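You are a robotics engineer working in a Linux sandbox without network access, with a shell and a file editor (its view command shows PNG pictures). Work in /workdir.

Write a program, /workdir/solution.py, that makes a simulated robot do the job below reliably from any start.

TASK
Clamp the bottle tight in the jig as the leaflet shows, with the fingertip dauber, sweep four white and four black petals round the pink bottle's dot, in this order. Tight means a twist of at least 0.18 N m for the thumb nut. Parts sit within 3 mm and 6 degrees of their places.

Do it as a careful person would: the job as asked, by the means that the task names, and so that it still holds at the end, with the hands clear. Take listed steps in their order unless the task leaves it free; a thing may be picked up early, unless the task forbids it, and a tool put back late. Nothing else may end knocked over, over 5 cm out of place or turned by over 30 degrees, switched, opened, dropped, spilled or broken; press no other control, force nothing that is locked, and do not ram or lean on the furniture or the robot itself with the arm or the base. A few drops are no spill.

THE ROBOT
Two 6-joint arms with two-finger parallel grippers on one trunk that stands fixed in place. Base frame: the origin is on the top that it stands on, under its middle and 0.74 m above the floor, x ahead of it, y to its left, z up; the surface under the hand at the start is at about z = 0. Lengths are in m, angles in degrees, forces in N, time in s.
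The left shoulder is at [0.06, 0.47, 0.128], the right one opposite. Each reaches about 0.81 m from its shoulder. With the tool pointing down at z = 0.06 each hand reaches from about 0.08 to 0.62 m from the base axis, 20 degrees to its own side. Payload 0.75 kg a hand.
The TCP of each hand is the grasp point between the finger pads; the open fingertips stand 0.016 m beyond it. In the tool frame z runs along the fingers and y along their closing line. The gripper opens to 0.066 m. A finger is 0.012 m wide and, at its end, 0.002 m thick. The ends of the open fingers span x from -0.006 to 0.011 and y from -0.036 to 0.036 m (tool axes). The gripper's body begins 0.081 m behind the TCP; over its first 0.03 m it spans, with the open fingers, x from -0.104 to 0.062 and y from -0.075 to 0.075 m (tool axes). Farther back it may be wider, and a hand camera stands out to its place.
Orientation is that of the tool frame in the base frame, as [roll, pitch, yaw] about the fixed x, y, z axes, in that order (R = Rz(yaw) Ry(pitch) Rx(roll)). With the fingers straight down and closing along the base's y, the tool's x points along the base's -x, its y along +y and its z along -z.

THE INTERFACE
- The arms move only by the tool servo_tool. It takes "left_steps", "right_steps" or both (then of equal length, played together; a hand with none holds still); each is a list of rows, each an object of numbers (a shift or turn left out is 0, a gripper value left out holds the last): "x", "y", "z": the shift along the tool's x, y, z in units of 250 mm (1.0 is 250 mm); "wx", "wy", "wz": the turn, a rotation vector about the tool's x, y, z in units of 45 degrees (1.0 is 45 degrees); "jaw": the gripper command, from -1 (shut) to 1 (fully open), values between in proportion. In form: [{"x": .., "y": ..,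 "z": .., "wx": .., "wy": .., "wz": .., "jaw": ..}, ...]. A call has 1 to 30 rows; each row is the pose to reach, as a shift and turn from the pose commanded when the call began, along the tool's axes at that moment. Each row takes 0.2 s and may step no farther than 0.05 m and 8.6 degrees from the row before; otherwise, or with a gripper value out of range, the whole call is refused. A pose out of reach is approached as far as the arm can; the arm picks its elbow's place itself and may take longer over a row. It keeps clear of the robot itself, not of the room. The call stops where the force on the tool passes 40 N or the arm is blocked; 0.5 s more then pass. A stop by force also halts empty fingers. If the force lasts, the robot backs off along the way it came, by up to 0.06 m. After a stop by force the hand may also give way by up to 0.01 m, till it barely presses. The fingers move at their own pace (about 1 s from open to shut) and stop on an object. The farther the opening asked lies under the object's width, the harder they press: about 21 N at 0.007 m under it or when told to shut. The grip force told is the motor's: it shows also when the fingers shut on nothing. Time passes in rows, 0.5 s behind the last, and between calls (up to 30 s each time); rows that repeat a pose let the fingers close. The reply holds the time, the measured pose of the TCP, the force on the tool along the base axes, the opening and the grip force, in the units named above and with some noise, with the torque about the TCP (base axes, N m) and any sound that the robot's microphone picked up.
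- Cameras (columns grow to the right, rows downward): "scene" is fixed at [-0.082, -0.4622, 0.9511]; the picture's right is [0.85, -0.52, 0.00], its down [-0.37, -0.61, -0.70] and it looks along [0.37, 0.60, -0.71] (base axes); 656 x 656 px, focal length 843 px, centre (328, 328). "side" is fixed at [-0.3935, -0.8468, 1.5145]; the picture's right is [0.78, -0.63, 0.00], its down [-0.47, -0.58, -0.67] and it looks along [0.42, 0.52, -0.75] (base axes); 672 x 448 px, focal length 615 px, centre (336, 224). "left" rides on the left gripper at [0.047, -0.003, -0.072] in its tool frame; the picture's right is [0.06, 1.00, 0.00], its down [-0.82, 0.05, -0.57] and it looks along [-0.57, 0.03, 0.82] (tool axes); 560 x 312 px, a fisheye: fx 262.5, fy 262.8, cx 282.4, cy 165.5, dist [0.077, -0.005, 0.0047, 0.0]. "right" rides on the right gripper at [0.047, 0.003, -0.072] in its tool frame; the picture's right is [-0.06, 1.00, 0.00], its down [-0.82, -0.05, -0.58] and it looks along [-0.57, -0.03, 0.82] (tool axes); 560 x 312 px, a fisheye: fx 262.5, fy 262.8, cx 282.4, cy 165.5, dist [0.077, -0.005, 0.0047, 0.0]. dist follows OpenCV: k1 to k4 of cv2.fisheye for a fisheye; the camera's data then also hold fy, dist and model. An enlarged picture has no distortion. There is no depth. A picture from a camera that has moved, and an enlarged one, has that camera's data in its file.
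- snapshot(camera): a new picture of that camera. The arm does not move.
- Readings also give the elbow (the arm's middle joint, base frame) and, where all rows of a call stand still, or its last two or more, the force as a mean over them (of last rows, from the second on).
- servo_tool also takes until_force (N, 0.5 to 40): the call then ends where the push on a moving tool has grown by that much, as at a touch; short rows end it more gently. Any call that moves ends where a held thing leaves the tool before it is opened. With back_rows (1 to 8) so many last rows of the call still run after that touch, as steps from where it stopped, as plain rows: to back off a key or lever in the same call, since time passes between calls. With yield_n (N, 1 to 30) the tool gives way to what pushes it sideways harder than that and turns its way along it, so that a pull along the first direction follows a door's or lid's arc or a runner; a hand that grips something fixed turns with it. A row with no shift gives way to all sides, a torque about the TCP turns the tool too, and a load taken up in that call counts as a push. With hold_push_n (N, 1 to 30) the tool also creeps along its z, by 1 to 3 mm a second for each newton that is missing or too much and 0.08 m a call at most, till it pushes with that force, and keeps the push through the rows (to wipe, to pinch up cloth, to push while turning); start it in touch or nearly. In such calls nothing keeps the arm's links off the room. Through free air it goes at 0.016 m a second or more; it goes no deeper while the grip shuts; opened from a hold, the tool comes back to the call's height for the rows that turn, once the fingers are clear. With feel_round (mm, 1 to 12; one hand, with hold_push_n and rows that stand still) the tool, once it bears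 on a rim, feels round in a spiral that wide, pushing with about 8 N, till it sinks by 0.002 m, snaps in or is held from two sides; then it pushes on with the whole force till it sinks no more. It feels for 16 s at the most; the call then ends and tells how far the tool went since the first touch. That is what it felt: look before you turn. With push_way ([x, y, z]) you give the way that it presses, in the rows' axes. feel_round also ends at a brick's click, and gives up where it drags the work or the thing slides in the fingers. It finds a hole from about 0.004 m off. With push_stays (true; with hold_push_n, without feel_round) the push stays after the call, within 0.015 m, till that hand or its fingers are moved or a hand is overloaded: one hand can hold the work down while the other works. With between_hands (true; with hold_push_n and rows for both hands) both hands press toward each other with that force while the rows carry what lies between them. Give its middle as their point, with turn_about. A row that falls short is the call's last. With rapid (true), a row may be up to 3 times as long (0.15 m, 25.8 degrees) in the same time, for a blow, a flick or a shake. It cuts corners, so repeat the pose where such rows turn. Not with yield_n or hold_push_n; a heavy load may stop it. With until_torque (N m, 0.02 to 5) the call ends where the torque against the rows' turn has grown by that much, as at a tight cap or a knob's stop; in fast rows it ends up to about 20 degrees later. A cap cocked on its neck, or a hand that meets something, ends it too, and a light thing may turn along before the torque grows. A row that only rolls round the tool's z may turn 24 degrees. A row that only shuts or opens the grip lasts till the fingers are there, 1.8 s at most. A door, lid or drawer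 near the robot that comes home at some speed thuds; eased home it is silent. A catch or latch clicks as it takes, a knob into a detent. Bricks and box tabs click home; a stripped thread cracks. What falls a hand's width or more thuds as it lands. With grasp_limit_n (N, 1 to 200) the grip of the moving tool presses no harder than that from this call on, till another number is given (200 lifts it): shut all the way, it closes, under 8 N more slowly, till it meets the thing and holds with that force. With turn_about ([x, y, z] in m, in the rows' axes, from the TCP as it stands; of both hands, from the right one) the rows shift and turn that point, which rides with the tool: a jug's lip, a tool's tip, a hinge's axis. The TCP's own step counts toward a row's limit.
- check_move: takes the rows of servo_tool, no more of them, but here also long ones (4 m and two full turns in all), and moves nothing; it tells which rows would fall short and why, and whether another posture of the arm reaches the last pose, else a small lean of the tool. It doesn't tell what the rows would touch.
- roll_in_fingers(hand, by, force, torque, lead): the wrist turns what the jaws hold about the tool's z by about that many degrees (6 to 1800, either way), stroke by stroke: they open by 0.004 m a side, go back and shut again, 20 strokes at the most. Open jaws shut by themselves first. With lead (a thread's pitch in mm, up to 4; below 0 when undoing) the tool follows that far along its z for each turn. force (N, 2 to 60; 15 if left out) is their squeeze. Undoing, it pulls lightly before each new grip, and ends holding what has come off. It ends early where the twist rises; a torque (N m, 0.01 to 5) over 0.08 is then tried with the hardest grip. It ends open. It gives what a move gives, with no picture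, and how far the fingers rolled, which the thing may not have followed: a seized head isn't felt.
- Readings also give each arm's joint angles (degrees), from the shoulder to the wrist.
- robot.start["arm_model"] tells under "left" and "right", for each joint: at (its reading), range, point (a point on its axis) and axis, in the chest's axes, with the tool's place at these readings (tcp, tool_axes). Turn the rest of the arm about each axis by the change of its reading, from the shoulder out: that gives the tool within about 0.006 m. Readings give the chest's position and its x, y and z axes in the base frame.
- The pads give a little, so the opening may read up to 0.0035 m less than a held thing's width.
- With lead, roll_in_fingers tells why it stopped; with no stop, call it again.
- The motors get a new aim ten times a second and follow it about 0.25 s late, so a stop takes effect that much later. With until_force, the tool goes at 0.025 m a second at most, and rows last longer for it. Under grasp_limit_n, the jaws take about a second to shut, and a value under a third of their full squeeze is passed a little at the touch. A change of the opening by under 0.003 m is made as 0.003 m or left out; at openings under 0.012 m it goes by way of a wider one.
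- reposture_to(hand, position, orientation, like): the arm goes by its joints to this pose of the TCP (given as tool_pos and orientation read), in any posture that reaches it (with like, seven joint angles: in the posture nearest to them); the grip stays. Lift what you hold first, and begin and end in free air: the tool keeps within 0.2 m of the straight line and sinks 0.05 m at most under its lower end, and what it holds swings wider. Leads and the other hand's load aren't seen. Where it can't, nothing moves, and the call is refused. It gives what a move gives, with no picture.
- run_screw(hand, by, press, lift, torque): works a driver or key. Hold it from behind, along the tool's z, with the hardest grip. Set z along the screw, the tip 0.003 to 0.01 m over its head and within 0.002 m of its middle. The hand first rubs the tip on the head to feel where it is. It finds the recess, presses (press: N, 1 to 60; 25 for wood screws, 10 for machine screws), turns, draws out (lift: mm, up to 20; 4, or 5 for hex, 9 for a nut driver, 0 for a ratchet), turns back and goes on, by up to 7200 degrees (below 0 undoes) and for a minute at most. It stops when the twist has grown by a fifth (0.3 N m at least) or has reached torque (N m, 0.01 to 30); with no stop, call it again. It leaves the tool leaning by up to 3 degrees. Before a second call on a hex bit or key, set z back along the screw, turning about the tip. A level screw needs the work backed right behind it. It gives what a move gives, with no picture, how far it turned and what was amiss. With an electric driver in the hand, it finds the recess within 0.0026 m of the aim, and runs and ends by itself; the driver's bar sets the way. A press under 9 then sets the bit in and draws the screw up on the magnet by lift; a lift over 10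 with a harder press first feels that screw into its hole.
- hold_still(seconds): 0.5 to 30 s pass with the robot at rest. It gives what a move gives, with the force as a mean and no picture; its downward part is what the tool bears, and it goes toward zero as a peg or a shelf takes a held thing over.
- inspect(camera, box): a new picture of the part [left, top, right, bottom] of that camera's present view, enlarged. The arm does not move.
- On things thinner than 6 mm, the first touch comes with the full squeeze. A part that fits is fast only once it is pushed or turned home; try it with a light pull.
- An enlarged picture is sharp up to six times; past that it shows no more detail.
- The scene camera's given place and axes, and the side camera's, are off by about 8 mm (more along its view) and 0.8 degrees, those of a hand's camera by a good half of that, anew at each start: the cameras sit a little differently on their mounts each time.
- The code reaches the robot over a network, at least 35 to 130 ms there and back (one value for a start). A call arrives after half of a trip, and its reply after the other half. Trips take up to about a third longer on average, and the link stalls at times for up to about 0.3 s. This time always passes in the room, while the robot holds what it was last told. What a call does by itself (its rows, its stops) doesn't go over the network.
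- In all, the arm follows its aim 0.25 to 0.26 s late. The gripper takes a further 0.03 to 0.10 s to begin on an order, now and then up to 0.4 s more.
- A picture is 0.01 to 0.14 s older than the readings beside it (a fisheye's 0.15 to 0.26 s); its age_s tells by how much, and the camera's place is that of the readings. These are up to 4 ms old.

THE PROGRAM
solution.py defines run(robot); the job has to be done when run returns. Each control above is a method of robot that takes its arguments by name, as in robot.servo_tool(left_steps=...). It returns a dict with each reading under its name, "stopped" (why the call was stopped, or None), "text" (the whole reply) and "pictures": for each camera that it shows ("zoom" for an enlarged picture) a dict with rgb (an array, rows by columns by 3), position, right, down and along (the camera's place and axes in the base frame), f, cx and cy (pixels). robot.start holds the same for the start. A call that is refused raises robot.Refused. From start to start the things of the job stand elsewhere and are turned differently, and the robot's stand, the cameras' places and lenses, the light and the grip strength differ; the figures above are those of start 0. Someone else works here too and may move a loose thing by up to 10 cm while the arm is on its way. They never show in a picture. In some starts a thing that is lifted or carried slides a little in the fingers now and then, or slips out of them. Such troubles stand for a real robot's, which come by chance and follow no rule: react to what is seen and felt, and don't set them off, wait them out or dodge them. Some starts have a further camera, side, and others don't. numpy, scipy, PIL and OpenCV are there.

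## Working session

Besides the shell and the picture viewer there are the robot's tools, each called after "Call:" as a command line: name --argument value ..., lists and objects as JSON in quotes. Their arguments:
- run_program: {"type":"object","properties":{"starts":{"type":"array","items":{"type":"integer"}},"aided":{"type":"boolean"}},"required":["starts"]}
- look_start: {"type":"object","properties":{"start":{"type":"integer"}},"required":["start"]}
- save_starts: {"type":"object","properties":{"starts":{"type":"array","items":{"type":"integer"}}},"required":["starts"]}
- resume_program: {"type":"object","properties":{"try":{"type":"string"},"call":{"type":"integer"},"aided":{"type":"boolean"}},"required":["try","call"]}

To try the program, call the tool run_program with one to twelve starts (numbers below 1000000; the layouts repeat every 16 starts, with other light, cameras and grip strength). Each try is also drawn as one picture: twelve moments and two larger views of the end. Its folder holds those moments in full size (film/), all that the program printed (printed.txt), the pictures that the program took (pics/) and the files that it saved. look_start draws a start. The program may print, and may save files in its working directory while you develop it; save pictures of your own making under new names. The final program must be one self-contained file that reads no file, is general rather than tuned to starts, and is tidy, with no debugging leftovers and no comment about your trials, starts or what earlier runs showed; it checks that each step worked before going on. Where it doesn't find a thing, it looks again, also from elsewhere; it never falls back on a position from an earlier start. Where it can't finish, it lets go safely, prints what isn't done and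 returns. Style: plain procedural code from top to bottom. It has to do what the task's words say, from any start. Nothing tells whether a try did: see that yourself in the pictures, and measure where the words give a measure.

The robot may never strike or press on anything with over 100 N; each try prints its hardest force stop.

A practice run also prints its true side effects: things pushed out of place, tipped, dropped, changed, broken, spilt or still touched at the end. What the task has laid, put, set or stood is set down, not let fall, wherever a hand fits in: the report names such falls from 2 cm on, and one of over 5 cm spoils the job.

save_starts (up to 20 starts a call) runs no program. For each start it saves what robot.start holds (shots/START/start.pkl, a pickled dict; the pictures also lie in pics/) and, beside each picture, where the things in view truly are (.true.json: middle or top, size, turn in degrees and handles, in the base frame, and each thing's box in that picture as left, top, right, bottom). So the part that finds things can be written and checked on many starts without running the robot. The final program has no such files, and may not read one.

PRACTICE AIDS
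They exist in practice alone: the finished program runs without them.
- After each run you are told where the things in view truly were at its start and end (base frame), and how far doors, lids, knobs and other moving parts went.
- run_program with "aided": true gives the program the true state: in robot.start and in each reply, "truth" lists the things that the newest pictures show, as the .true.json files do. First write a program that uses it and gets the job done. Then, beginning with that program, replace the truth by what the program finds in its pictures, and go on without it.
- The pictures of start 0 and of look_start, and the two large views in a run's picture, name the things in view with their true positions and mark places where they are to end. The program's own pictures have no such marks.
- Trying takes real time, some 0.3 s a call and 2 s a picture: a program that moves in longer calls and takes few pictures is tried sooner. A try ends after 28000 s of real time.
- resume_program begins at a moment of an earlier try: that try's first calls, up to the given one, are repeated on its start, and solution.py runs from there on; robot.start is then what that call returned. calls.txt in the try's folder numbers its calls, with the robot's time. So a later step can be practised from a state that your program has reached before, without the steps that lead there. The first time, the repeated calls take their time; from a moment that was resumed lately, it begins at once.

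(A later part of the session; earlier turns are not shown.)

```bash
cd /workdir; cat src/f_look.py src/g_find.py src/g_survey.py
```

```text
# ---------------------------------------------------------------- looking with a hand's camera

def finger_edges(opening):
    """The edges of the two fingers that the hand's camera sees, in the tool's frame."""
    lines = (((8.9, -0.1, 15.5), (-1, -0.1, 15.5), 0.6), ((-1, -0.1, 15.5), (-14, 3.5, -20), 1.5),
             ((8.9, 1.8, 15.5), (15.2, 15.6, -16), 1.5))
    return [stroke(*[(x, side * (opening / 2 + y), z) for x, y, z in (a, b)], pitch)
            for side in (1, -1) for a, b, pitch in lines]


def snapshot(arm):
    return prepare(arm["robot"].snapshot(camera=arm["side"])["pictures"][arm["side"]])


def enlarged(arm, wide, points, margin=12):
    """An enlarged picture of the part of the hand camera's view that holds these points."""
    pixels = project(wide, carry(inv(hand_pose(arm) @ arm["mount"]), points))
    rows, columns = wide["rgb"].shape[:2]
    low, high = (np.clip(end, 0, [columns, rows]) for end in (pixels.min(0), pixels.max(0)))
    half = np.clip((high - low).max() / 2 + margin, 50, 150)
    middle = np.clip((low + high) / 2, half, [columns - half, rows - half])
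    box = [int(value) for value in np.r_[middle - half, middle + half]]
    return prepare(arm["robot"].inspect(camera=arm["side"], box=box)["pictures"]["zoom"])


def own_blockers(arm, tool):
    """What hides the view from the hand itself: the fingers, and what they hold."""
    blockers = [placed(shape([], finger_solids(arm["opening"], 1.0)), tool)]
    if arm["load"]:
        blockers.append(placed(arm["load"]["shape"], tool @ arm["grip"]))
    return blockers


def find_mount(arm):
    """Finds the camera's place on the hand from how it sees the open and half-open fingers."""
    told = None
    for opening in (FULL_OPENING, 36.0, FULL_OPENING):
        set_opening(arm, opening, 4)
        wide = snapshot(arm)
        fingers = placed(shape(finger_edges(arm["opening"]), []), np.eye(4))
        if told is None:
            told, doubt = inv(arm["read"]) @ wide["told"], np.diag(spread(np.array([4, 4, 6]), 0.35) ** 2)
            A = transfer(told)
            arm["mount"] = inv(search(wide, told, fingers, [], A @ doubt @ A.T, 5000)) @ told
            arm["mount"] = pose(fit([wide], arm["mount"], [fingers], doubt=doubt)[:3, 3], told[:3, :3])
        near = enlarged(arm, wide, carry(hand_pose(arm), fingers["shape"]["edges"][:, :3]), 0)
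        arm["mount"] = fit([wide, near], arm["mount"], [fingers], doubt=doubt, reaches=(4, 3, 2, 2))
        doubt = wide["doubt"] + np.diag(spread(0.2, 0.05) ** 2)
    if fingers["match"] < 0.6:
        raise Failed("the %s camera does not make out its fingers" % arm["side"])


def camera_doubt(arm):
    A = transfer(inv(arm["mount"]))
    return A @ pose_doubt(arm) @ A.T


def sight_jig(arm, room, view, wide_search=False):
    """Finds the tool's true pose from the jig's edges, and adds it to the arm's calibration."""
    jig, tool = room["jig"], hand_pose(arm)
    camera, doubt = tool @ arm["mount"], camera_doubt(arm)
    others = [part for part in room["parts"] if part is not arm["load"]]
    if wide_search:
        A = transfer(inv(jig["pose"]) @ camera)
        seen = search(view, camera, jig, own_blockers(arm, tool) + others, A @ doubt @ A.T, 4000)
        camera = jig["pose"] @ inv(seen) @ camera
    camera = fit([view], camera, [jig], own_blockers(arm, camera @ inv(arm["mount"])) + others, 4 * doubt, (5, 3, 2, 2))
    debug("jig match %.2f of %d" % (jig["match"], jig["count"]), to_vector(inv(tool) @ camera @ inv(arm["mount"])) / spread(1, 1))
    if jig["match"] < 0.75 or jig["count"] < (200 if wide_search else 60):
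        return False
    A = transfer(arm["mount"])
    weight = np.linalg.cholesky(np.linalg.inv(A @ view["doubt"] @ A.T + np.diag(spread(0.5, 0.25) ** 2))).T
    arm["sightings"].append((arm["angles"], arm["read"], camera @ inv(arm["mount"]), weight))
    calibrate(arm)
    correct(arm, camera @ inv(arm["mount"]))
    return True


def sight_load(arm, room, view, mm=3.0, degrees=4.0, roll=0.0):
    """Finds how the held part sits between the fingers. Returns whether it is there."""
    load = placed(arm["load"]["shape"], arm["grip"], (mm, 0.7 + roll / 10, mm), (1.5 + 0.6 * roll, degrees, 1.5))
    fingers = own_blockers(arm, np.eye(4))[:1] + [placed(thing["shape"], inv(hand_pose(arm)) @ thing["pose"])
                                                  for thing in obstacles(arm, room)]
    load["pose"] = search(view, arm["mount"], load, fingers, np.diag(load["spread"] ** 2), 800)
    fit([view], arm["mount"], [load], fingers, reaches=(4, 3, 2, 2))
    debug("load match %.2f of %d" % (load["match"], load["count"]), to_vector(inv(arm["grip"]) @ load["pose"]) / spread(1, 1))
    keep("load", view, arm["mount"], [load], fingers)
    if load["match"] > 0.6:
        arm["grip"] = load["pose"]
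    return load["match"] > 0.6


def sight_part(arm, room, part, view, mm=6.0, degrees=5.0, tilt=0.7):
    """Finds a standing part near where it was last seen. Returns whether it is there."""
    tool = hand_pose(arm)
    blockers = own_blockers(arm, tool) + obstacles(arm, room, part)
    seen = placed(part["shape"], part["pose"], (mm, mm, 3), (tilt, tilt, degrees))
    seen["pose"] = search(view, tool @ arm["mount"], seen, blockers, np.diag(seen["spread"] ** 2), 1200)
    fit([view], tool @ arm["mount"], [seen], blockers, reaches=(4, 3, 2, 2))
    debug(part["kind"]["name"], "match %.2f of %d" % (seen["match"], seen["count"]), to_vector(inv(part["pose"]) @ seen["pose"]) / spread(1, 1))
    keep("part", view, tool @ arm["mount"], [seen], blockers)
    if seen["match"] > 0.65:
        part["pose"] = seen["pose"]
    return seen["match"] > 0.65


def aimed(arm, point, distance, yaw, lean=0.0, ahead=-16.0):
    """A tool pose that shows a point at this distance, so many degrees off the camera's axis."""
    R = (turn("z", yaw) @ turn("y", lean) @ DOWN)[:3, :3]
    sight = arm["mount"][:3, :3] @ [0, np.sin(ahead * DEG), np.cos(ahead * DEG)]
    return pose(np.asarray(point) - R @ (arm["mount"][:3, 3] + distance * sight), R)

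# ---------------------------------------------------------------- finding the jig and calibrating on it

CELL = 0.003
MAP_X, MAP_Y = np.meshgrid(np.arange(-0.1, 0.8, CELL), np.arange(-0.8, 0.8, CELL))


def shown_at(view, image, points):
    """An image's values where these points of the room lie in its view, and which of them it shows."""
    points = carry(inv(view["camera"]), points)
    pixels = project(view, points)
    return sample(image, pixels), in_frame(view, pixels) & (unit(points)[..., 2] > 0.4) & (sample(view["open"], pixels) > 0)


def level(z):
    return np.stack([MAP_X, MAP_Y, np.full_like(MAP_X, z)], -1)


def share(views, images, points):
    """The mean of the images' values at points, over the views that show them; a lone view counts less."""
    values, shown = map(np.array, zip(*[shown_at(view, image, points) for view, image in zip(views, images)]))
    return (values * shown).sum(0) / (shown.sum(0) + 0.3)


def find_flat(views, shape_of_thing, allowed=True):
    """The pose on the table at which the long edges of a flat thing's top suit the pictures best."""
    heights, counts = np.unique(shape_of_thing["edges"][:, 2], return_counts=True)
    edges = shape_of_thing["edges"][shape_of_thing["edges"][:, 2] == heights[counts.argmax()]][::4]
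    laid_out = [shown_at(view, view["image"], level(edges[0, 2])) for view in views]
    maps = sum(edge_maps({"image": image}, 1) * shown for image, shown in laid_out) / (sum(shown for _, shown in laid_out) + 0.3)
    border = int(np.linalg.norm(edges[:, :2], axis=1).max() / CELL) + 2
    maps = np.pad(np.float32(maps * allowed), ((0, 0), (border, border), (border, border)))
    rows, columns = MAP_X.shape
    results = []
    for yaw in range(0, 360, 2):
        R = turn("z", yaw)[:3, :3]
        cells, along = np.round(edges[:, :3] @ R.T / CELL).astype(int) + border, edges[:, 3:] @ R.T
        bins = np.round(np.arctan2(-along[:, 0], along[:, 1]) * 8 / np.pi).astype(int) % 8
        merit = sum(maps[k, v:v + rows, u:u + columns] for k, (u, v, _) in zip(bins, cells))
        best = np.unravel_index(merit.argmax(), merit.shape)
        results.append((merit[best], shift(MAP_X[best], MAP_Y[best]) @ turn("z", yaw)))
    return max(results, key=lambda result: result[0])[1]


def find_jig(robot):
    """The jig as one of the fixed cameras shows it."""
    for camera in [name for name in ("scene", "side") if name in robot.start["pictures"]] * 2:
        view = prepare(robot.snapshot(camera=camera)["pictures"][camera])
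        jig = placed(jig_shape(), find_flat([view], jig_shape()), (30, 30, 0), (0, 0, 3))
        fit([view], view["told"], [jig], doubt=np.diag(spread(8, 0.8) ** 2))
        debug("jig by", camera, jig["match"], jig["pose"][:3, 3] / MM, heading(jig["pose"]))
        if jig["match"] > 0.55:
            return placed(jig["shape"], jig["pose"])
    raise Failed("the jig was not found")


def jig_views(arm, room):
    """Joint angles at which the hand is above the jig and sees many of its edges, each with their number."""
    jig, lens, rng, views = room["jig"], prepare(arm["robot"].start["pictures"][arm["side"]]), np.random.default_rng(0), []
    for _ in range(250):
        point = carry(jig["pose"], [0, rng.uniform(-0.15, 0.15), 0.018])
        bearing = np.arctan2(*(point - arm["foot"])[1::-1]) / DEG
        tool = aimed(arm, point, rng.uniform(0.24, 0.36), bearing + rng.uniform(-120, 120), rng.uniform(-25, 25))
        tool = pose(tool[:3, 3]) @ turn("z", bearing) @ turn("y", rng.uniform(-15, 10)) @ turn("z", -bearing) @ pose(R=tool[:3, :3])
        above = carry(inv(jig["pose"]), tool[:3, 3])
        angles = angles_for(arm, tool) if abs(above[0]) < 0.11 and above[2] > 0.18 else None
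        if angles is not None and angles[1] > -12:
            count = len(visible_edges(lens, tool @ arm["mount"], jig, own_blockers(arm, tool)))
            if count > 330:
                views.append((angles, count))
    return views


def calibrate_on_jig(arm, room):
    """Looks at the jig from many postures, each as unlike the earlier ones as can be."""
    views, visited = jig_views(arm, room), []
    debug(len(views), "jig views")
    while views and len(visited) < 14 and len(arm["sightings"]) < 7:
        if arm["sightings"]:
            merits = [min(np.linalg.norm((angles - other) * [1, 1, 1, 1, 1, 0.4]) for other in visited)
                      for angles, _ in views]
        else:
            merits = [count for _, count in views]
        angles, _ = views.pop(int(np.argmax(merits)))
        for station in find_way(arm, room, angles):
            swing(arm, station)
        if not visited:
            find_mount(arm)
        visited.append(angles)
        view = snapshot(arm)
        sight_jig(arm, room, view, wide_search=True)
        record("calib", arm, view)
    debug("errors", arm["errors"])
    if len(arm["sightings"]) < 4:
        raise Failed("the %s camera does not make out the jig" % arm["side"])

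# ---------------------------------------------------------------- surveying the table

# Places to look from: degrees inward from straight ahead of an arm's foot, distance from it, and the hand's lean.
NEAR_FAN = ((82, 0.27, 25), (62, 0.27, 25), (42, 0.27, 25), (22, 0.27, 25), (2, 0.27, 25))
FAR_FAN = ((5, 0.39, 10), (16, 0.4, -10), (28, 0.41, 10), (42, 0.41, -10), (52, 0.42, 10))


def blot(view, image, thing):
    """Clears the pixels of an image that a thing takes up in the view."""
    for body in thing["shape"]["solids"]:
        pixels = project(view, carry(inv(view["camera"]) @ thing["pose"], skin([body], 5)))
        cv2.fillConvexPoly(image, cv2.convexHull(pixels.round().astype(np.int32)), 0)


def with_tones(arm, view):
    """Adds to a hand camera's view where it truly was, what the hand hides, and its colours beside the wood's."""
    view["camera"], view["blockers"] = hand_pose(arm) @ arm["mount"], own_blockers(arm, hand_pose(arm))
    for blocker in view["blockers"]:
        blot(view, view["open"], blocker)
    tones = view["image"] @ np.float32([[1 / 3, 1, 0], [1 / 3, -1, 1], [1 / 3, 0, -1]])
    warm = (view["open"] > 0) & (tones[..., 2] > 0) & (np.abs(tones[..., 1] + tones[..., 2] - 0.6) < 0.3)
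    view["tones"] = tones - np.median(tones[warm], 0)
    return view


def of_colour(view, colour):
    """How surely, from 0 to 1, each pixel lies within a colour's ranges."""
    low, high = np.float32(colour).T
    return np.clip(0.5 + np.minimum(view["tones"] - low, high - view["tones"]) / np.float32([0.2, 0.06, 0.06]), 0, 1).min(-1)


def look_round(arm, room, fan, aside=0.0):
    """Views of the table from a fan of high places; aside, in degrees, gives other places than the usual ones."""
    views, inward = [], -np.sign(arm["foot"][1])
    for bearing, radius, lean in fan:
        place = pose(arm["foot"] + arm["errors"][10:] * MM) @ turn("z", inward * (bearing + aside))
        travel(arm, room, place @ shift(radius, 0, 0.25) @ turn("z", -2 * inward * aside) @ turn("y", lean) @ DOWN)
        view = snapshot(arm)
        sight_jig(arm, room, view)
        views.append(with_tones(arm, view))
        record("survey", arm, views[-1], jig=room["jig"]["pose"], foot=arm["foot"])
    return views


def find_walls(views):
    """The cards that lean at the back of the table and the wall at its left, from where the wood ends in something pale."""
    paper, wood = (share(views, [of_colour(view, colour) for view in views], level(0)) for colour in (PAPER, WOOD))
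    votes = paper - 3 * (wood > 0.5)
    back, left = (np.cumsum(np.flip(votes, axis), axis) for axis in (1, 0))
    walled = left.max(0) > 20
    wall = np.median(MAP_Y[::-1, 0][left.argmax(0)][walled]) / MM if walled.sum() > 30 else 900.0
    solids = [block((-600, 1000), (wall - margin, 1000), (z, 1000)) for margin, z in ((0, -10), (47, 250))]
    ys = MAP_Y[:, 0] / MM
    feet = np.where((back.max(1) > 5) & (ys < wall - 10), MAP_X[0, ::-1][back.argmax(1)], MAP_X.max()) / MM
    feet, first = grey_opening(median_filter(feet, 9), 61), 0
    for k in range(8, len(feet)):
        if k == len(feet) - 1 or (k - first >= 8 and np.ptp(feet[first:k + 1]) > 7):
            foot = feet[first:k].min() - 2
            solids.append(solid([(x, y, z) for x, z in ((foot, 0), (foot + 65, 280), (1000, 0), (1000, 280))
                                 for y in (ys[first] - 3, ys[k] + 3)]))
            first = k
    return [placed(shape([], solids), np.eye(4))]


def refine(views, thing, blockers):
    """Fits a standing thing's edges in each view that shows it, and takes their middle. Returns how many views agree."""
    poses = []
    for view in views:
        camera, hiding = view["camera"], view["blockers"] + blockers
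        seen = placed(thing["shape"], thing["pose"], (7, 7, 0), (1, 1, 5))
        facing_eye = ~hidden(camera[:3, 3], carry(seen["pose"], outline(seen, camera[:3, 3])[:, :3]), [seen])
        if len(visible_edges(view, camera, seen, hiding)) > 0.7 * facing_eye.sum():
            seen["pose"] = search(view, camera, seen, hiding, np.diag(seen["spread"] ** 2), 400)
            fit([view], camera, [seen], hiding, reaches=(3, 2, 2))
            if seen["match"] > 0.75:
                poses.append(to_vector(inv(thing["pose"]) @ seen["pose"]))
    if not poses:
        return 0
    middle = np.median(poses, 0)
    thing["pose"] = thing["pose"] @ from_vector(middle * [1, 1, 0, 0, 0, 1])
    return (np.linalg.norm((poses - middle)[:, :3], axis=1) < 4 * MM).sum()


def covers(thing, points, margin):
    """Which points lie over a thing, within a margin."""
    corners = np.concatenate([body["corners"] for body in thing["shape"]["solids"]])[:, :2]
    points = carry(inv(thing["pose"]), points)[..., :2]
    return ((points > corners.min(0) - margin) & (points < corners.max(0) + margin)).all(-1)


def find_rack(views, room):
    rack = placed(rack_shape(), find_flat(views, rack_shape(), open_table(room)))
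    return [rack] if refine(views, rack, []) else []


def open_table(room):
    """The cells of the map that are ahead of the robot, and neither on the jig nor behind a wall."""
    cells = level(0.001)
    free = ~covers(room["jig"], cells, 0.004) & (MAP_X > 0.03) & (np.hypot(MAP_X, MAP_Y) > 0.1)
    for body in room["walls"][0]["shape"]["solids"]:
        free &= (cells @ body["planes"][:, :3].T + body["planes"][:, 3]).max(-1) > 0
    return free


def find_parts(views, room, sort, count):
    """Up to so many upright parts of a sort: the places where the views agree on its colour and on its edges."""
    images = [of_colour(view, sort["colour"]) for view in views]
    points = sort["skin"][np.random.default_rng(0).permutation(len(sort["skin"]))[:70]]
    size, table, found = np.linalg.norm(points[:, :2], axis=1).max(), open_table(room), []
    for (view, image), part in product(zip(views, images), room["parts"]):
        if part["kind"] is sort:
            blot(view, image, part)

    def merit(tries, _=None):
        return share(views, images, points @ tries[:, :3, :3].transpose(0, 2, 1) + tries[:, None, :3, 3]).mean(1)

    while len(found) < count + 3 and sum(score > 0.75 for score, _ in found) < count:
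        evidence = share(views, images, level(sort["height"] + np.percentile(points[:, 2], 70)))
        evidence = (cv2.GaussianBlur(evidence, (0, 0), 1.5) - cv2.GaussianBlur(evidence, (0, 0), size / CELL + 3)) * table
        cell = np.unravel_index(evidence.argmax(), evidence.shape)
        if evidence[cell] < 0.15:
            break
        T = climb(shift(MAP_X[cell], MAP_Y[cell], sort["height"]), np.diag([size / 2, size / 2, 0, 0, 0, 2]) ** 2, merit, 700)
        if any(covers(rack, T[:3, 3], 0) for rack in room["racks"]):
            T = shift(z=RACK_FLOOR * MM) @ T
        part = {**placed(sort["shape"], T), "kind": sort}
        agreeing = refine(views, part, room["parts"]) if merit(T[None])[0] > 0.3 else 0
        found.append((merit(T[None])[0] + 0.1 * min(agreeing, 3) if agreeing else 0, part))
        debug("   ", sort["name"], where(room, part["pose"])[[0, 1, 2, 5]], "peak %.2f colour %.2f" % (evidence[cell], merit(T[None])[0]), "views", agreeing)
        table &= ~covers(part, level(0), 0.005) & (np.hypot(MAP_X - MAP_X[cell], MAP_Y - MAP_Y[cell]) > 0.015)
        for view, image in zip(views, images):
            blot(view, image, part)
    return [part for score, part in sorted(found, key=lambda entry: -entry[0])[:count] if score > 0.5]


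def find_paints(views, middle, reach):
    """The palette's big white and big black blob of paint within reach of a place, or None."""
    x, y = np.meshgrid(*[np.arange(-reach, reach, MM) + centre for centre in middle[:2]])
    cells, peaks = np.stack([x, y, np.full_like(x, 12 * MM)], -1), []
    for colour, radius in ((WHITE, 9.5), (BLACK, 7)):
        seen = share(views, [of_colour(view, colour) for view in views], cells)
        round_spot = cv2.GaussianBlur(seen, (0, 0), 0.6 * radius) - cv2.GaussianBlur(seen, (0, 0), 1.2 * radius)
        tops = (round_spot == cv2.dilate(round_spot, np.ones((11, 11)))) & (round_spot > 0.12)
        peaks.append(list(zip(round_spot[tops], cells[tops])))
    pairs = [(white * black, {"white": a, "black": b}) for (white, a), (black, b) in product(*peaks)
             if 0.044 < np.linalg.norm(a - b) < 0.058 and white * black > 0.07]
    debug("    paints", [(round(float(v), 3), p["white"][:2] / MM, p["black"][:2] / MM) for v, p in sorted(pairs, key=lambda pair: -pair[0])[:3]])
    return max(pairs, key=lambda pair: pair[0])[1] if pairs else None


def find_loose(arm, room, fan, needed, views=()):
    """Finds anew the needed parts that are not on the jig; where some are missing, looks from other places too.

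    Returns the views.
    """
    kept = [part for part in room["parts"] if part is arm["load"] or covers(room["jig"], part["pose"][:3, 3], 0)
            or not any(part["kind"] is sort for sort, _ in needed)]
    views = list(views)
    for aside in (0, 10):
        if aside or not views:
            views += look_round(arm, room, fan, aside)
        room["parts"], missing = list(kept), 0
        for sort, count in needed:
            count -= sum(part["kind"] is sort for part in kept)
            found = find_parts(views, room, sort, count) if count else []
            room["parts"] += found
            missing += count - len(found)
        if not missing:
            break
    return views


def loose(room, sort):
    """The parts of a sort that are not yet fitted."""
    parts = [part for part in room["parts"] if part["kind"] is sort and not part.get("fitted")]
    if not parts:
        raise Failed("the %s is not found" % sort["name"])
    return parts


def forget(room, part):
    room["parts"] = [other for other in room["parts"] if other is not part]
```

```bash
cd /workdir; cat src/h_handle.py src/i_nuts.py
```

```text
# ---------------------------------------------------------------- taking a part

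RESTAGING = 15      # what it costs, in a grasp's plan, to set a part down once more
HOPELESS = 90       # the cost from which on a grasp is not tried


def grip_pose(x, z, pitch, tips=TIPS):
    """The tool in the frame of a part that it holds; its camera is on the part's +x side."""
    return shift(x * MM, 0, z * MM) @ turn("z", 180) @ turn("y", pitch) @ DOWN @ inv(tips)


def crampedness(arm, room, things, tool, opening):
    """A cost for working at a tool pose: it grows as room runs out there, just above it and on the way in."""
    way = [angles_for(arm, T) for T in (tool, shift(z=0.025) @ tool, tool @ shift(z=-0.04))]
    if any(angles is None for angles in way):
        return np.inf
    room_left, wrist = clearance(arm, room, np.array(way), things, opening).min() / MM, abs(way[0][5])
    return 3 * max(10 - room_left, 0) + 10 * max(3 - room_left, 0) + wrist / 100 + max(wrist - 155, 0) / 2


def yaws_of(part):
    return range(0, 360, 30) if part["kind"] is NUT else (0, 180)


def best_turn(arm, room, part, place, grip):
    """The cost of putting a part in its place with this grip, and the turn of the part that keeps it lowest."""
    things, opening = obstacles(arm, room, part), part["kind"]["width"] + 12
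    return min((crampedness(arm, room, things, place @ turn("z", yaw) @ grip, opening), yaw) for yaw in yaws_of(part))


def plan_grasp(arm, room, part, place):
    """Chooses how to take a part so that there is room for the hand here and, if possible, at its place.

    Turns the part's frame to suit. Returns the plan's cost, the part, the grip and the grip's sideways lean.
    """
    grips, opening = part["kind"]["grips"], part["kind"]["width"] + 12
    things = obstacles(arm, room, part)
    rolls = (0,) if part["pose"][2, 3] > 2 * MM else (0, 8, -8, 15, -15, 22, -22, 28, -28)
    choices = sorted((k * 1.5 + abs(pitch) * 0.2 + abs(roll) * 0.4, k, pitch, roll)
                     for k, pitch, roll in product(range(len(grips)), (0, 10, -10, 20, -20, 30, -30), rolls))
    best, put_costs = (HOPELESS, 0, 0, 0, 0), {}
    for cost, k, pitch, roll in choices:
        if cost > best[0]:
            break
        grip = grip_pose(*grips[k], pitch)
        if roll:
            cost += RESTAGING
        else:
            if (k, pitch) not in put_costs:
                put_costs[k, pitch] = min(best_turn(arm, room, part, place, grip)[0], 2 * RESTAGING)
            cost += put_costs[k, pitch]
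        for yaw in yaws_of(part) if cost < best[0] else ():
            tool = part["pose"] @ turn("z", yaw) @ grip @ TIPS @ turn("x", roll) @ inv(TIPS)
            best = min(best, (cost + crampedness(arm, room, things, tool, opening), yaw, k, pitch, roll))
    debug("grasp", where(room, part["pose"])[[0, 1, 5]], np.array(best))
    cost, yaw, k, pitch, roll = best
    part["pose"] = part["pose"] @ turn("z", yaw)
    return cost, part, grip_pose(*grips[k], pitch) @ TIPS @ turn("x", roll) @ inv(TIPS), roll


def take(arm, room, parts, place):
    """Takes up the handiest of these parts, and measures how it sits in the fingers."""
    cost, part, grip, roll = min((plan_grasp(arm, room, part, place) for part in parts), key=lambda plan: plan[0])
    name, width = part["kind"]["name"], part["kind"]["width"]
    if cost >= HOPELESS:
        raise Failed("there is no room to take the " + name)
    set_opening(arm, width + 12, 4)
    travel(arm, room, part["pose"] @ grip @ shift(z=-0.06))
    for back, mm, degrees, nearer in ((0.06, 6, 5, 0.012), (0.012, 2, 2, 0.0)):
        if not sight_part(arm, room, part, snapshot(arm), mm, degrees):
            raise Failed("the %s is not where it was" % name)
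        settle(arm, part["pose"] @ grip @ shift(z=-back), (2, 1.5, 5), 1.0)
        glide(arm, part["pose"] @ grip @ shift(z=-nearer), 10)
    settle(arm, part["pose"] @ grip, (1.0, 1.0, 1.5), 1.0)
    debug("settled", gap(part["pose"] @ grip, hand_pose(arm)))
    if np.linalg.norm(to_vector(inv(part["pose"] @ grip) @ hand_pose(arm))[:3]) > 5 * MM:
        raise Failed("the hand does not get to the " + name)
    arm["grip"] = inv(hand_pose(arm)) @ part["pose"]
    set_opening(arm, 0, 3)
    debug("closed", arm["opening"], arm["reply"][arm["side"] + "_grip_force"])
    if not width - 5 < arm["opening"] < width + 6:
        raise Failed("the fingers missed the " + name)
    arm["load"] = part
    sight_load(arm, room, snapshot(arm), roll=abs(roll))
    glide(arm, shift(z=0.03) @ hand_pose(arm), 8)
    check_load(arm, room, snapshot(arm), roll=abs(roll))


def check_load(arm, room, view, roll=0.0):
    """Measures the held part, if need be with a wider search, and fails if it is gone."""
    if arm["opening"] < arm["load"]["kind"]["width"] - 5 or not (sight_load(arm, room, view, roll=roll)
                                                               or sight_load(arm, room, view, 6, 12, roll)):
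        raise Failed("the %s has slipped in the fingers" % arm["load"]["kind"]["name"])


# ---------------------------------------------------------------- setting a part down

def off_place(arm, place):
    """How far the held part is from a place, in that place's axes."""
    return to_vector(inv(place) @ hand_pose(arm) @ arm["grip"])


def push_down(arm, force, rows=3, **options):
    down = hand_pose(arm)[2, :3] * -1
    reply = play(arm, [{}] * rows, hold_push_n=force, push_way=down.tolist(), **options)
    debug("   push:", reply["stopped"], reply["t"], arm["force"])
    return reply


def draw_back(arm, height):
    """Draws the fingers back along their length until their tips are above a height."""
    for _ in range(4):
        tips = hand_pose(arm) @ TIPS
        if tips[2, 3] < height:
            glide(arm, hand_pose(arm) @ shift(z=(height + 0.008 - tips[2, 3]) / tips[2, 2]), 12)


def let_go(arm, opening):
    """Opens the fingers and draws them back until they are clear of the part."""
    part, arm["load"] = arm["load"], None
    part["pose"] = hand_pose(arm) @ arm["grip"]
    set_opening(arm, opening, 3)
    draw_back(arm, carry(part["pose"], part["kind"]["skin"])[:, 2].max() + 0.02)


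def free_spot(arm, room):
    """The roomiest place on the table near by where the held part can stand and be taken from straight above."""
    part, here = arm["load"], hand_pose(arm)[:3, 3]
    things, opening = obstacles(arm, room), part["kind"]["width"] + 30
    spots = np.array([pose(arm["foot"]) @ turn("z", bearing) @ shift(radius) @ turn("z", yaw) for bearing, radius, yaw
                      in product(range(-85, 10, 6), np.arange(0.22, 0.37, 0.02), range(0, 360, 45))])
    clouds = [np.concatenate([carry(spot, part["kind"]["skin"]), carry(spot @ inv(arm["grip"]), hand_skin(opening)[::4])])
              for spot in spots]
    merits = distance_to(things + room["walls"], np.array(clouds)) - 0.03 * np.linalg.norm(spots[:, :3, 3] - here, axis=1)
    upright = grip_pose(*part["kind"]["grips"][0], 0)
    return min(spots[np.argsort(-merits)[:40]], key=lambda spot: sum(
        crampedness(arm, room, things, spot @ grip, opening) for grip in (inv(arm["grip"]), upright)))


def set_aside(arm, room):
    """Stands the held part on a free spot of the table."""
    part, spot = arm["load"], free_spot(arm, room)
    debug("set aside at", where(room, spot))
    travel(arm, room, shift(z=0.03) @ spot @ inv(arm["grip"]))
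    sight_load(arm, room, snapshot(arm))
    settle(arm, shift(z=0.006) @ spot, (4, 4, 2), 1.0, point=arm["grip"])
    push_down(arm, 3, 8)
    debug("down", show(off_place(arm, spot)))
    let_go(arm, part["kind"]["width"] + 12)
    part["pose"] = shift(*part["pose"][:2, 3]) @ turn("z", heading(part["pose"]))


def fetch(arm, room, parts, place):
    """Takes one of these parts with a grip that suits its place, if need be by way of a free spot.

    Returns the part's turn at that place.
    """
    for _ in range(3):
        if not arm["load"]:
            take(arm, room, parts, place)
        parts = [arm["load"]]
        cost, yaw = best_turn(arm, room, arm["load"], place, inv(arm["grip"]))
        debug("fetched", cost, arm["grip"][:3, 2], arm["grip"][:3, 3] / MM)
        if cost < 2 * RESTAGING and abs(arm["grip"][1, 2]) < np.sin(5 * DEG):
            return turn("z", yaw)
        set_aside(arm, room)
    raise Failed("the hand gets no good hold of the " + parts[0]["kind"]["name"])


# ---------------------------------------------------------------- putting a part into the jig

def look_at_both(arm, room):
    """Measures the held part and the jig in one picture."""
    view = snapshot(arm)
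    check_load(arm, room, view)
    sight_jig(arm, room, view)
    keep("both", view, hand_pose(arm) @ arm["mount"], [room["jig"]], own_blockers(arm, hand_pose(arm)) + [p for p in room["parts"] if p is not arm["load"]])


def look_at_seated(arm, room, part):
    """Measures a part that the hand has just let go of, if need be from higher up."""
    for mm in (2, 4, 8):
        view = snapshot(arm)
        sight_jig(arm, room, view)
        if sight_part(arm, room, part, view, mm, mm, mm / 2):
            return
        glide(arm, shift(z=0.02) @ hand_pose(arm))
    forget(room, part)
    raise Failed("the %s is not seen in its place" % part["kind"]["name"])


def sits_at(part, place):
    """Whether a part is in its place; the limits leave a margin for what the camera may be off."""
    off = to_vector(inv(place) @ part["pose"])
    return np.linalg.norm(off[:2]) < 2.5 * MM and off[2] < 3 * MM and np.linalg.norm(off[3:]) < 5 * DEG


def put_in(arm, room, place, mouth):
    """Lowers the held part into its place in the jig, whose slot or stud begins mouth millimetres higher.

    Where the part sticks, it is lifted off and lined up again.
    """
    part = arm["load"]
    travel(arm, room, shift(z=(mouth + 22) * MM) @ place @ inv(arm["grip"]))
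    for _ in range(3):
        for height, mm, degrees in ((7, (1.0, 1.0, 2.0), 0.7), (2.5, (0.6, 0.6, 1.2), 0.5)):
            look_at_both(arm, room)
            ok = settle(arm, shift(z=(mouth + height) * MM) @ place, mm, degrees, point=arm["grip"])
            debug("lined up", ok, show(off_place(arm, place)))
        push_down(arm, 6, feel_round=3)
        debug("felt", show(off_place(arm, place)))
        for _ in range(4):
            before = off_place(arm, place)[2]
            push_down(arm, 7, 15 if before > 0.01 else 5)
            if before - off_place(arm, place)[2] < 1.5 * MM:
                break
            debug("pushed", show(off_place(arm, place)))
        look_at_both(arm, room)
        debug("seen", show(off_place(arm, place)))
        if off_place(arm, place)[2] < 3 * MM:
            let_go(arm, part["kind"]["width"] + 12)
            part["pose"] = place
            return
        glide(arm, shift(z=(mouth + 22) * MM - off_place(arm, place)[2]) @ hand_pose(arm), 6)
    raise Failed("the %s does not go into its place" % part["kind"]["name"])


def fit_part(arm, room, sort, seat, mouth):
    """Fetches a part of a sort, puts it on its seat in the jig and sees that it sits there. Returns the part."""
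    place = room["jig"]["pose"] @ pose(np.array(seat) * MM)
    place = place @ fetch(arm, room, loose(room, sort), place)
    part = arm["load"]
    put_in(arm, room, place, mouth)
    look_at_seated(arm, room, part)
    debug("SEATED", sort["name"], gap(place, part["pose"]))
    if not sits_at(part, place):
        raise Failed("the %s does not sit right" % sort["name"])
    part["fitted"] = True
    return part


# ---------------------------------------------------------------- the bottle

CORNER = shift(8.5 * MM, 0, 15 * MM)   # the fingertips' corner, about which the pinched bottle swivels
NECK_PINCH = -28.0
AXIS = 72.5                            # the height of the bottle's axis in the jig


def laid(jig, tilt):
    """The bottle's pose when it lies on the far saddle with its neck raised by so many degrees."""
    forward_by = 0.6 * max(tilt - 7, 0)
    return (jig["pose"] @ shift(0, (forward_by - 111) * MM, (AXIS + tilt / 15) * MM) @ turn("z", -90) @ turn("y", tilt)
            @ shift(-111 * MM))


def pinched_at(arm):
    return (inv(arm["grip"]) @ CORNER)[0, 3] / MM


def pinch_neck(arm, bottle, grip):
    settle(arm, bottle["pose"] @ grip, (1.5, 1.0, 1.5), 1.0)
    set_opening(arm, 0, 3)
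    debug("closed", arm["opening"])
    if not 40 < arm["opening"] < 56:
        raise Failed("the fingers missed the bottle's neck")
    arm["load"], arm["grip"] = bottle, inv(hand_pose(arm)) @ bottle["pose"]


def sight_bottle(arm, room, bottle, mm):
    view = snapshot(arm)
    sight_jig(arm, room, view)
    if not sight_part(arm, room, bottle, view, mm, mm / 2):
        raise Failed("the bottle is not where it was")


def take_bottle(arm, room, bottle):
    """The body is wider than the grip: the leaning hand pinches the neck, whose end then bears on the palm."""
    grip = grip_pose(NECK_PINCH, 0, 45, CORNER)
    set_opening(arm, FULL_OPENING, 4)
    travel(arm, room, shift(z=0.08) @ bottle["pose"] @ grip)
    for rise, mm in ((0.03, 6), (0.006, 3)):
        sight_bottle(arm, room, bottle, mm)
        glide(arm, shift(z=rise) @ bottle["pose"] @ grip, 10)
    pinch_neck(arm, bottle, grip)
    arm["grip"] = inv(grip_pose(NECK_PINCH - 1.5, 0, 60, CORNER))
    glide(arm, shift(z=0.075) @ bottle["pose"] @ shift(0.008) @ grip, 6)
    debug("lifted", arm["opening"])
    glide(arm, shift(z=0.13) @ bottle["pose"] @ shift(0.008) @ grip, 8)
    check_load(arm, room, snapshot(arm))
    debug("held", arm["opening"], pinched_at(arm), gap(inv(grip_pose(NECK_PINCH - 1.5, 0, 60, CORNER)), arm["grip"]))


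def lay_bottle(arm, room):
    """Sets the bottle's base into the far saddle, then lowers its neck while the hand comes upright."""
    jig, bottle = room["jig"], arm["load"]
    glide(arm, shift(z=0.035) @ laid(jig, 20) @ inv(arm["grip"]), 12)
    look_at_both(arm, room)
    settle(arm, shift(z=0.012) @ laid(jig, 20), (2, 2, 3), 1.0, point=arm["grip"])
    debug("over", show(off_place(arm, laid(jig, 20))), arm["opening"], pinched_at(arm))
    pinch, start = pinched_at(arm), hand_pose(arm)
    path = [laid(jig, 20 - 12 * s ** 1.5) @ grip_pose(pinch, 0, 60 - 42 * s, CORNER) for s in np.linspace(0, 1, 20)]
    follow(arm, inv(start) @ np.array([shift(z=0.008) @ path[0], shift(z=0.004) @ path[0]] + path))
    arm["grip"] = inv(grip_pose(pinch, 0, 18, CORNER))
    look_at_both(arm, room)
    debug("low", show(off_place(arm, laid(jig, 8))), arm["opening"], pinched_at(arm))
    pinch = pinched_at(arm)
    settle(arm, laid(jig, 7) @ grip_pose(pinch, 0, 17, CORNER) @ CORNER, (1, 1, 1.5), 1.5, point=CORNER)
    arm["grip"] = inv(grip_pose(pinch, 0, 10, CORNER))
    glide(arm, laid(jig, 0) @ inv(arm["grip"]), 3)
    debug("down", show(off_place(arm, laid(jig, 0))), arm["opening"])
    push_down(arm, 4, 6)
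    debug("pushed", show(off_place(arm, laid(jig, 0))), arm["opening"])
    let_go(arm, 62)
    bottle["pose"] = laid(jig, 0)


def centre_bottle(arm, room, bottle):
    """Slides the bottle along its saddles until it lies midway between the end stops."""
    place, grip = laid(room["jig"], 0), grip_pose(NECK_PINCH - 6, 0, 10, CORNER)
    set_opening(arm, 62, 2)
    travel(arm, room, bottle["pose"] @ grip @ shift(z=-0.055))
    for _ in range(5):
        sight_bottle(arm, room, bottle, 3)
        off = to_vector(inv(place) @ bottle["pose"])
        debug("bottle off", show(off));truth(arm["robot"], "pink")
        if abs(off[0]) < 1.3 * MM and sits_at(bottle, shift(z=MM) @ place):
            return
        bottle["pose"] = place @ shift(off[0])
        glide(arm, bottle["pose"] @ grip, 8)
        pinch_neck(arm, bottle, grip)
        settle(arm, place, (0.5, 3, 3), 3, point=arm["grip"])
        debug("slid", show(off_place(arm, place)))
        let_go(arm, 62)
    raise Failed("the bottle does not lie midway between the end stops")


def fit_bottle(arm, room):
    """Lays the bottle into the saddles and the neck rest, unless it lies there already, and centres it."""
    bottle = loose(room, BOTTLE)[0]
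    if not arm["load"] and not covers(room["jig"], bottle["pose"][:3, 3], 0):
        take_bottle(arm, room, bottle)
    if arm["load"]:
        lay_bottle(arm, room)
    centre_bottle(arm, room, bottle)
    bottle["fitted"] = True

# ---------------------------------------------------------------- the thumb nuts

WRIST_END = 160.0      # degrees either way; the last joint's angle falls as the tool turns clockwise
NUT_SEAT = 106.0
TIGHT, FIRM = 0.25, 0.32      # twists as read, in N m: the wrist's own friction adds about 0.05 to the nut's


def roll(arm, degrees, **options):
    """Turns the tool about its own axis, clockwise as seen from behind."""
    count = int(np.ceil(abs(degrees) / 23))
    return play(arm, [{"wz": float(degrees * k / count / 45)} for k in range(1, count + 1)], **options)


def twist(arm):
    return -arm["read"][:3, 2] @ arm["reply"][arm["side"] + "_moment"]


def over_nut(arm, nut, off_axis=0.0):
    """The upright tool, turned as it is now, with its fingertips beside a nut's rim."""
    turned_nut = pose(nut["pose"][:3, 3]) @ turn("z", heading(hand_pose(arm)))
    return turned_nut @ grip_pose(3.9 - off_axis, 5.5, 0)


def regrip(arm, room, nut, wrist, off_axis=0.0):
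    """Opens the fingers round a nut on its stud, turns the wrist back to this angle and takes hold again."""
    set_opening(arm, 42, 2)
    settle(arm, over_nut(arm, nut), (2, 2, 2), 1.5)
    roll(arm, arm["angles"][5] - wrist)
    height = nut["pose"][2, 3]
    if not sight_part(arm, room, nut, snapshot(arm), 2, 0):
        raise Failed("the thumb nut is not seen on its stud")
    nut["pose"][2, 3] = (2 * height + nut["pose"][2, 3]) / 3
    settle(arm, over_nut(arm, nut, off_axis), (1, 1, 1.2), 1.0)
    set_opening(arm, 0, 2)
    if not 23 < arm["opening"] < 31:
        raise Failed("the fingers missed the thumb nut")


def come_to_nut(arm, room, nut):
    set_opening(arm, 42, 2)
    tool = min((nut["pose"] @ turn("z", yaw) @ grip_pose(3.9, 5.5, 0) for yaw in yaws_of(nut)),
               key=lambda T: crampedness(arm, room, obstacles(arm, room, nut), T, 42))
    travel(arm, room, shift(z=0.04) @ tool)
    view = snapshot(arm)
    sight_jig(arm, room, view)
    if not sight_part(arm, room, nut, view, 2, 0):
        raise Failed("the thumb nut is not seen on its stud")
    settle(arm, shift(z=0.02) @ over_nut(arm, nut), (1.5, 1.5, 4), 1.0)
    glide(arm, over_nut(arm, nut), 8)


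def run_down(arm, room, nut):
    """Turns a nut down its stud, stroke by stroke, until it bears on the clamp bar."""
    for _ in range(14):
        regrip(arm, room, nut, WRIST_END)
        stopped = roll(arm, arm["angles"][5] + WRIST_END, hold_push_n=3, until_torque=0.08)["stopped"]
        lower = nut["pose"][2, 3] - 1.25 * MM * (WRIST_END - arm["angles"][5]) / 360
        nut["pose"][2, 3] = max(lower, (NUT_SEAT - 0.5) * MM)
        debug("stroke to", arm["angles"][5], stopped, lower / MM, arm["reply"]["t"]);truth(arm["robot"], "nut")
        if stopped and lower < (NUT_SEAT + 3) * MM:
            return
    raise Failed("a thumb nut does not run down its stud")


def tighten(arm, room, nut):
    """Turns a nut on in small steps until the twist is firm, or is tight and the fingers give."""
    for attempt in range(4):
        regrip(arm, room, nut, float(np.clip(arm["angles"][5], -90, WRIST_END)), 2.5)
        twists = [0.0]
        while len(twists) < 12 and np.mean(twists[-2:]) < FIRM:
            roll(arm, 3 if twists[-1] > 0.12 else 5)
            twists.append(twist(arm))
        debug("twists", np.array(twists));truth(arm["robot"], "nut")
        if np.convolve(twists, [0.5, 0.5]).max() >= (TIGHT if attempt else FIRM):
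            return
    raise Failed("a thumb nut does not get tight")


def fasten(arm, room, nut):
    """Runs a nut down its stud, unless it is down already, and tightens it."""
    come_to_nut(arm, room, nut)
    if not nut.get("down"):
        run_down(arm, room, nut)
        nut["down"] = True
    tighten(arm, room, nut)
    set_opening(arm, 42, 2)
    draw_back(arm, (STUD_TOP + 25) * MM)
```

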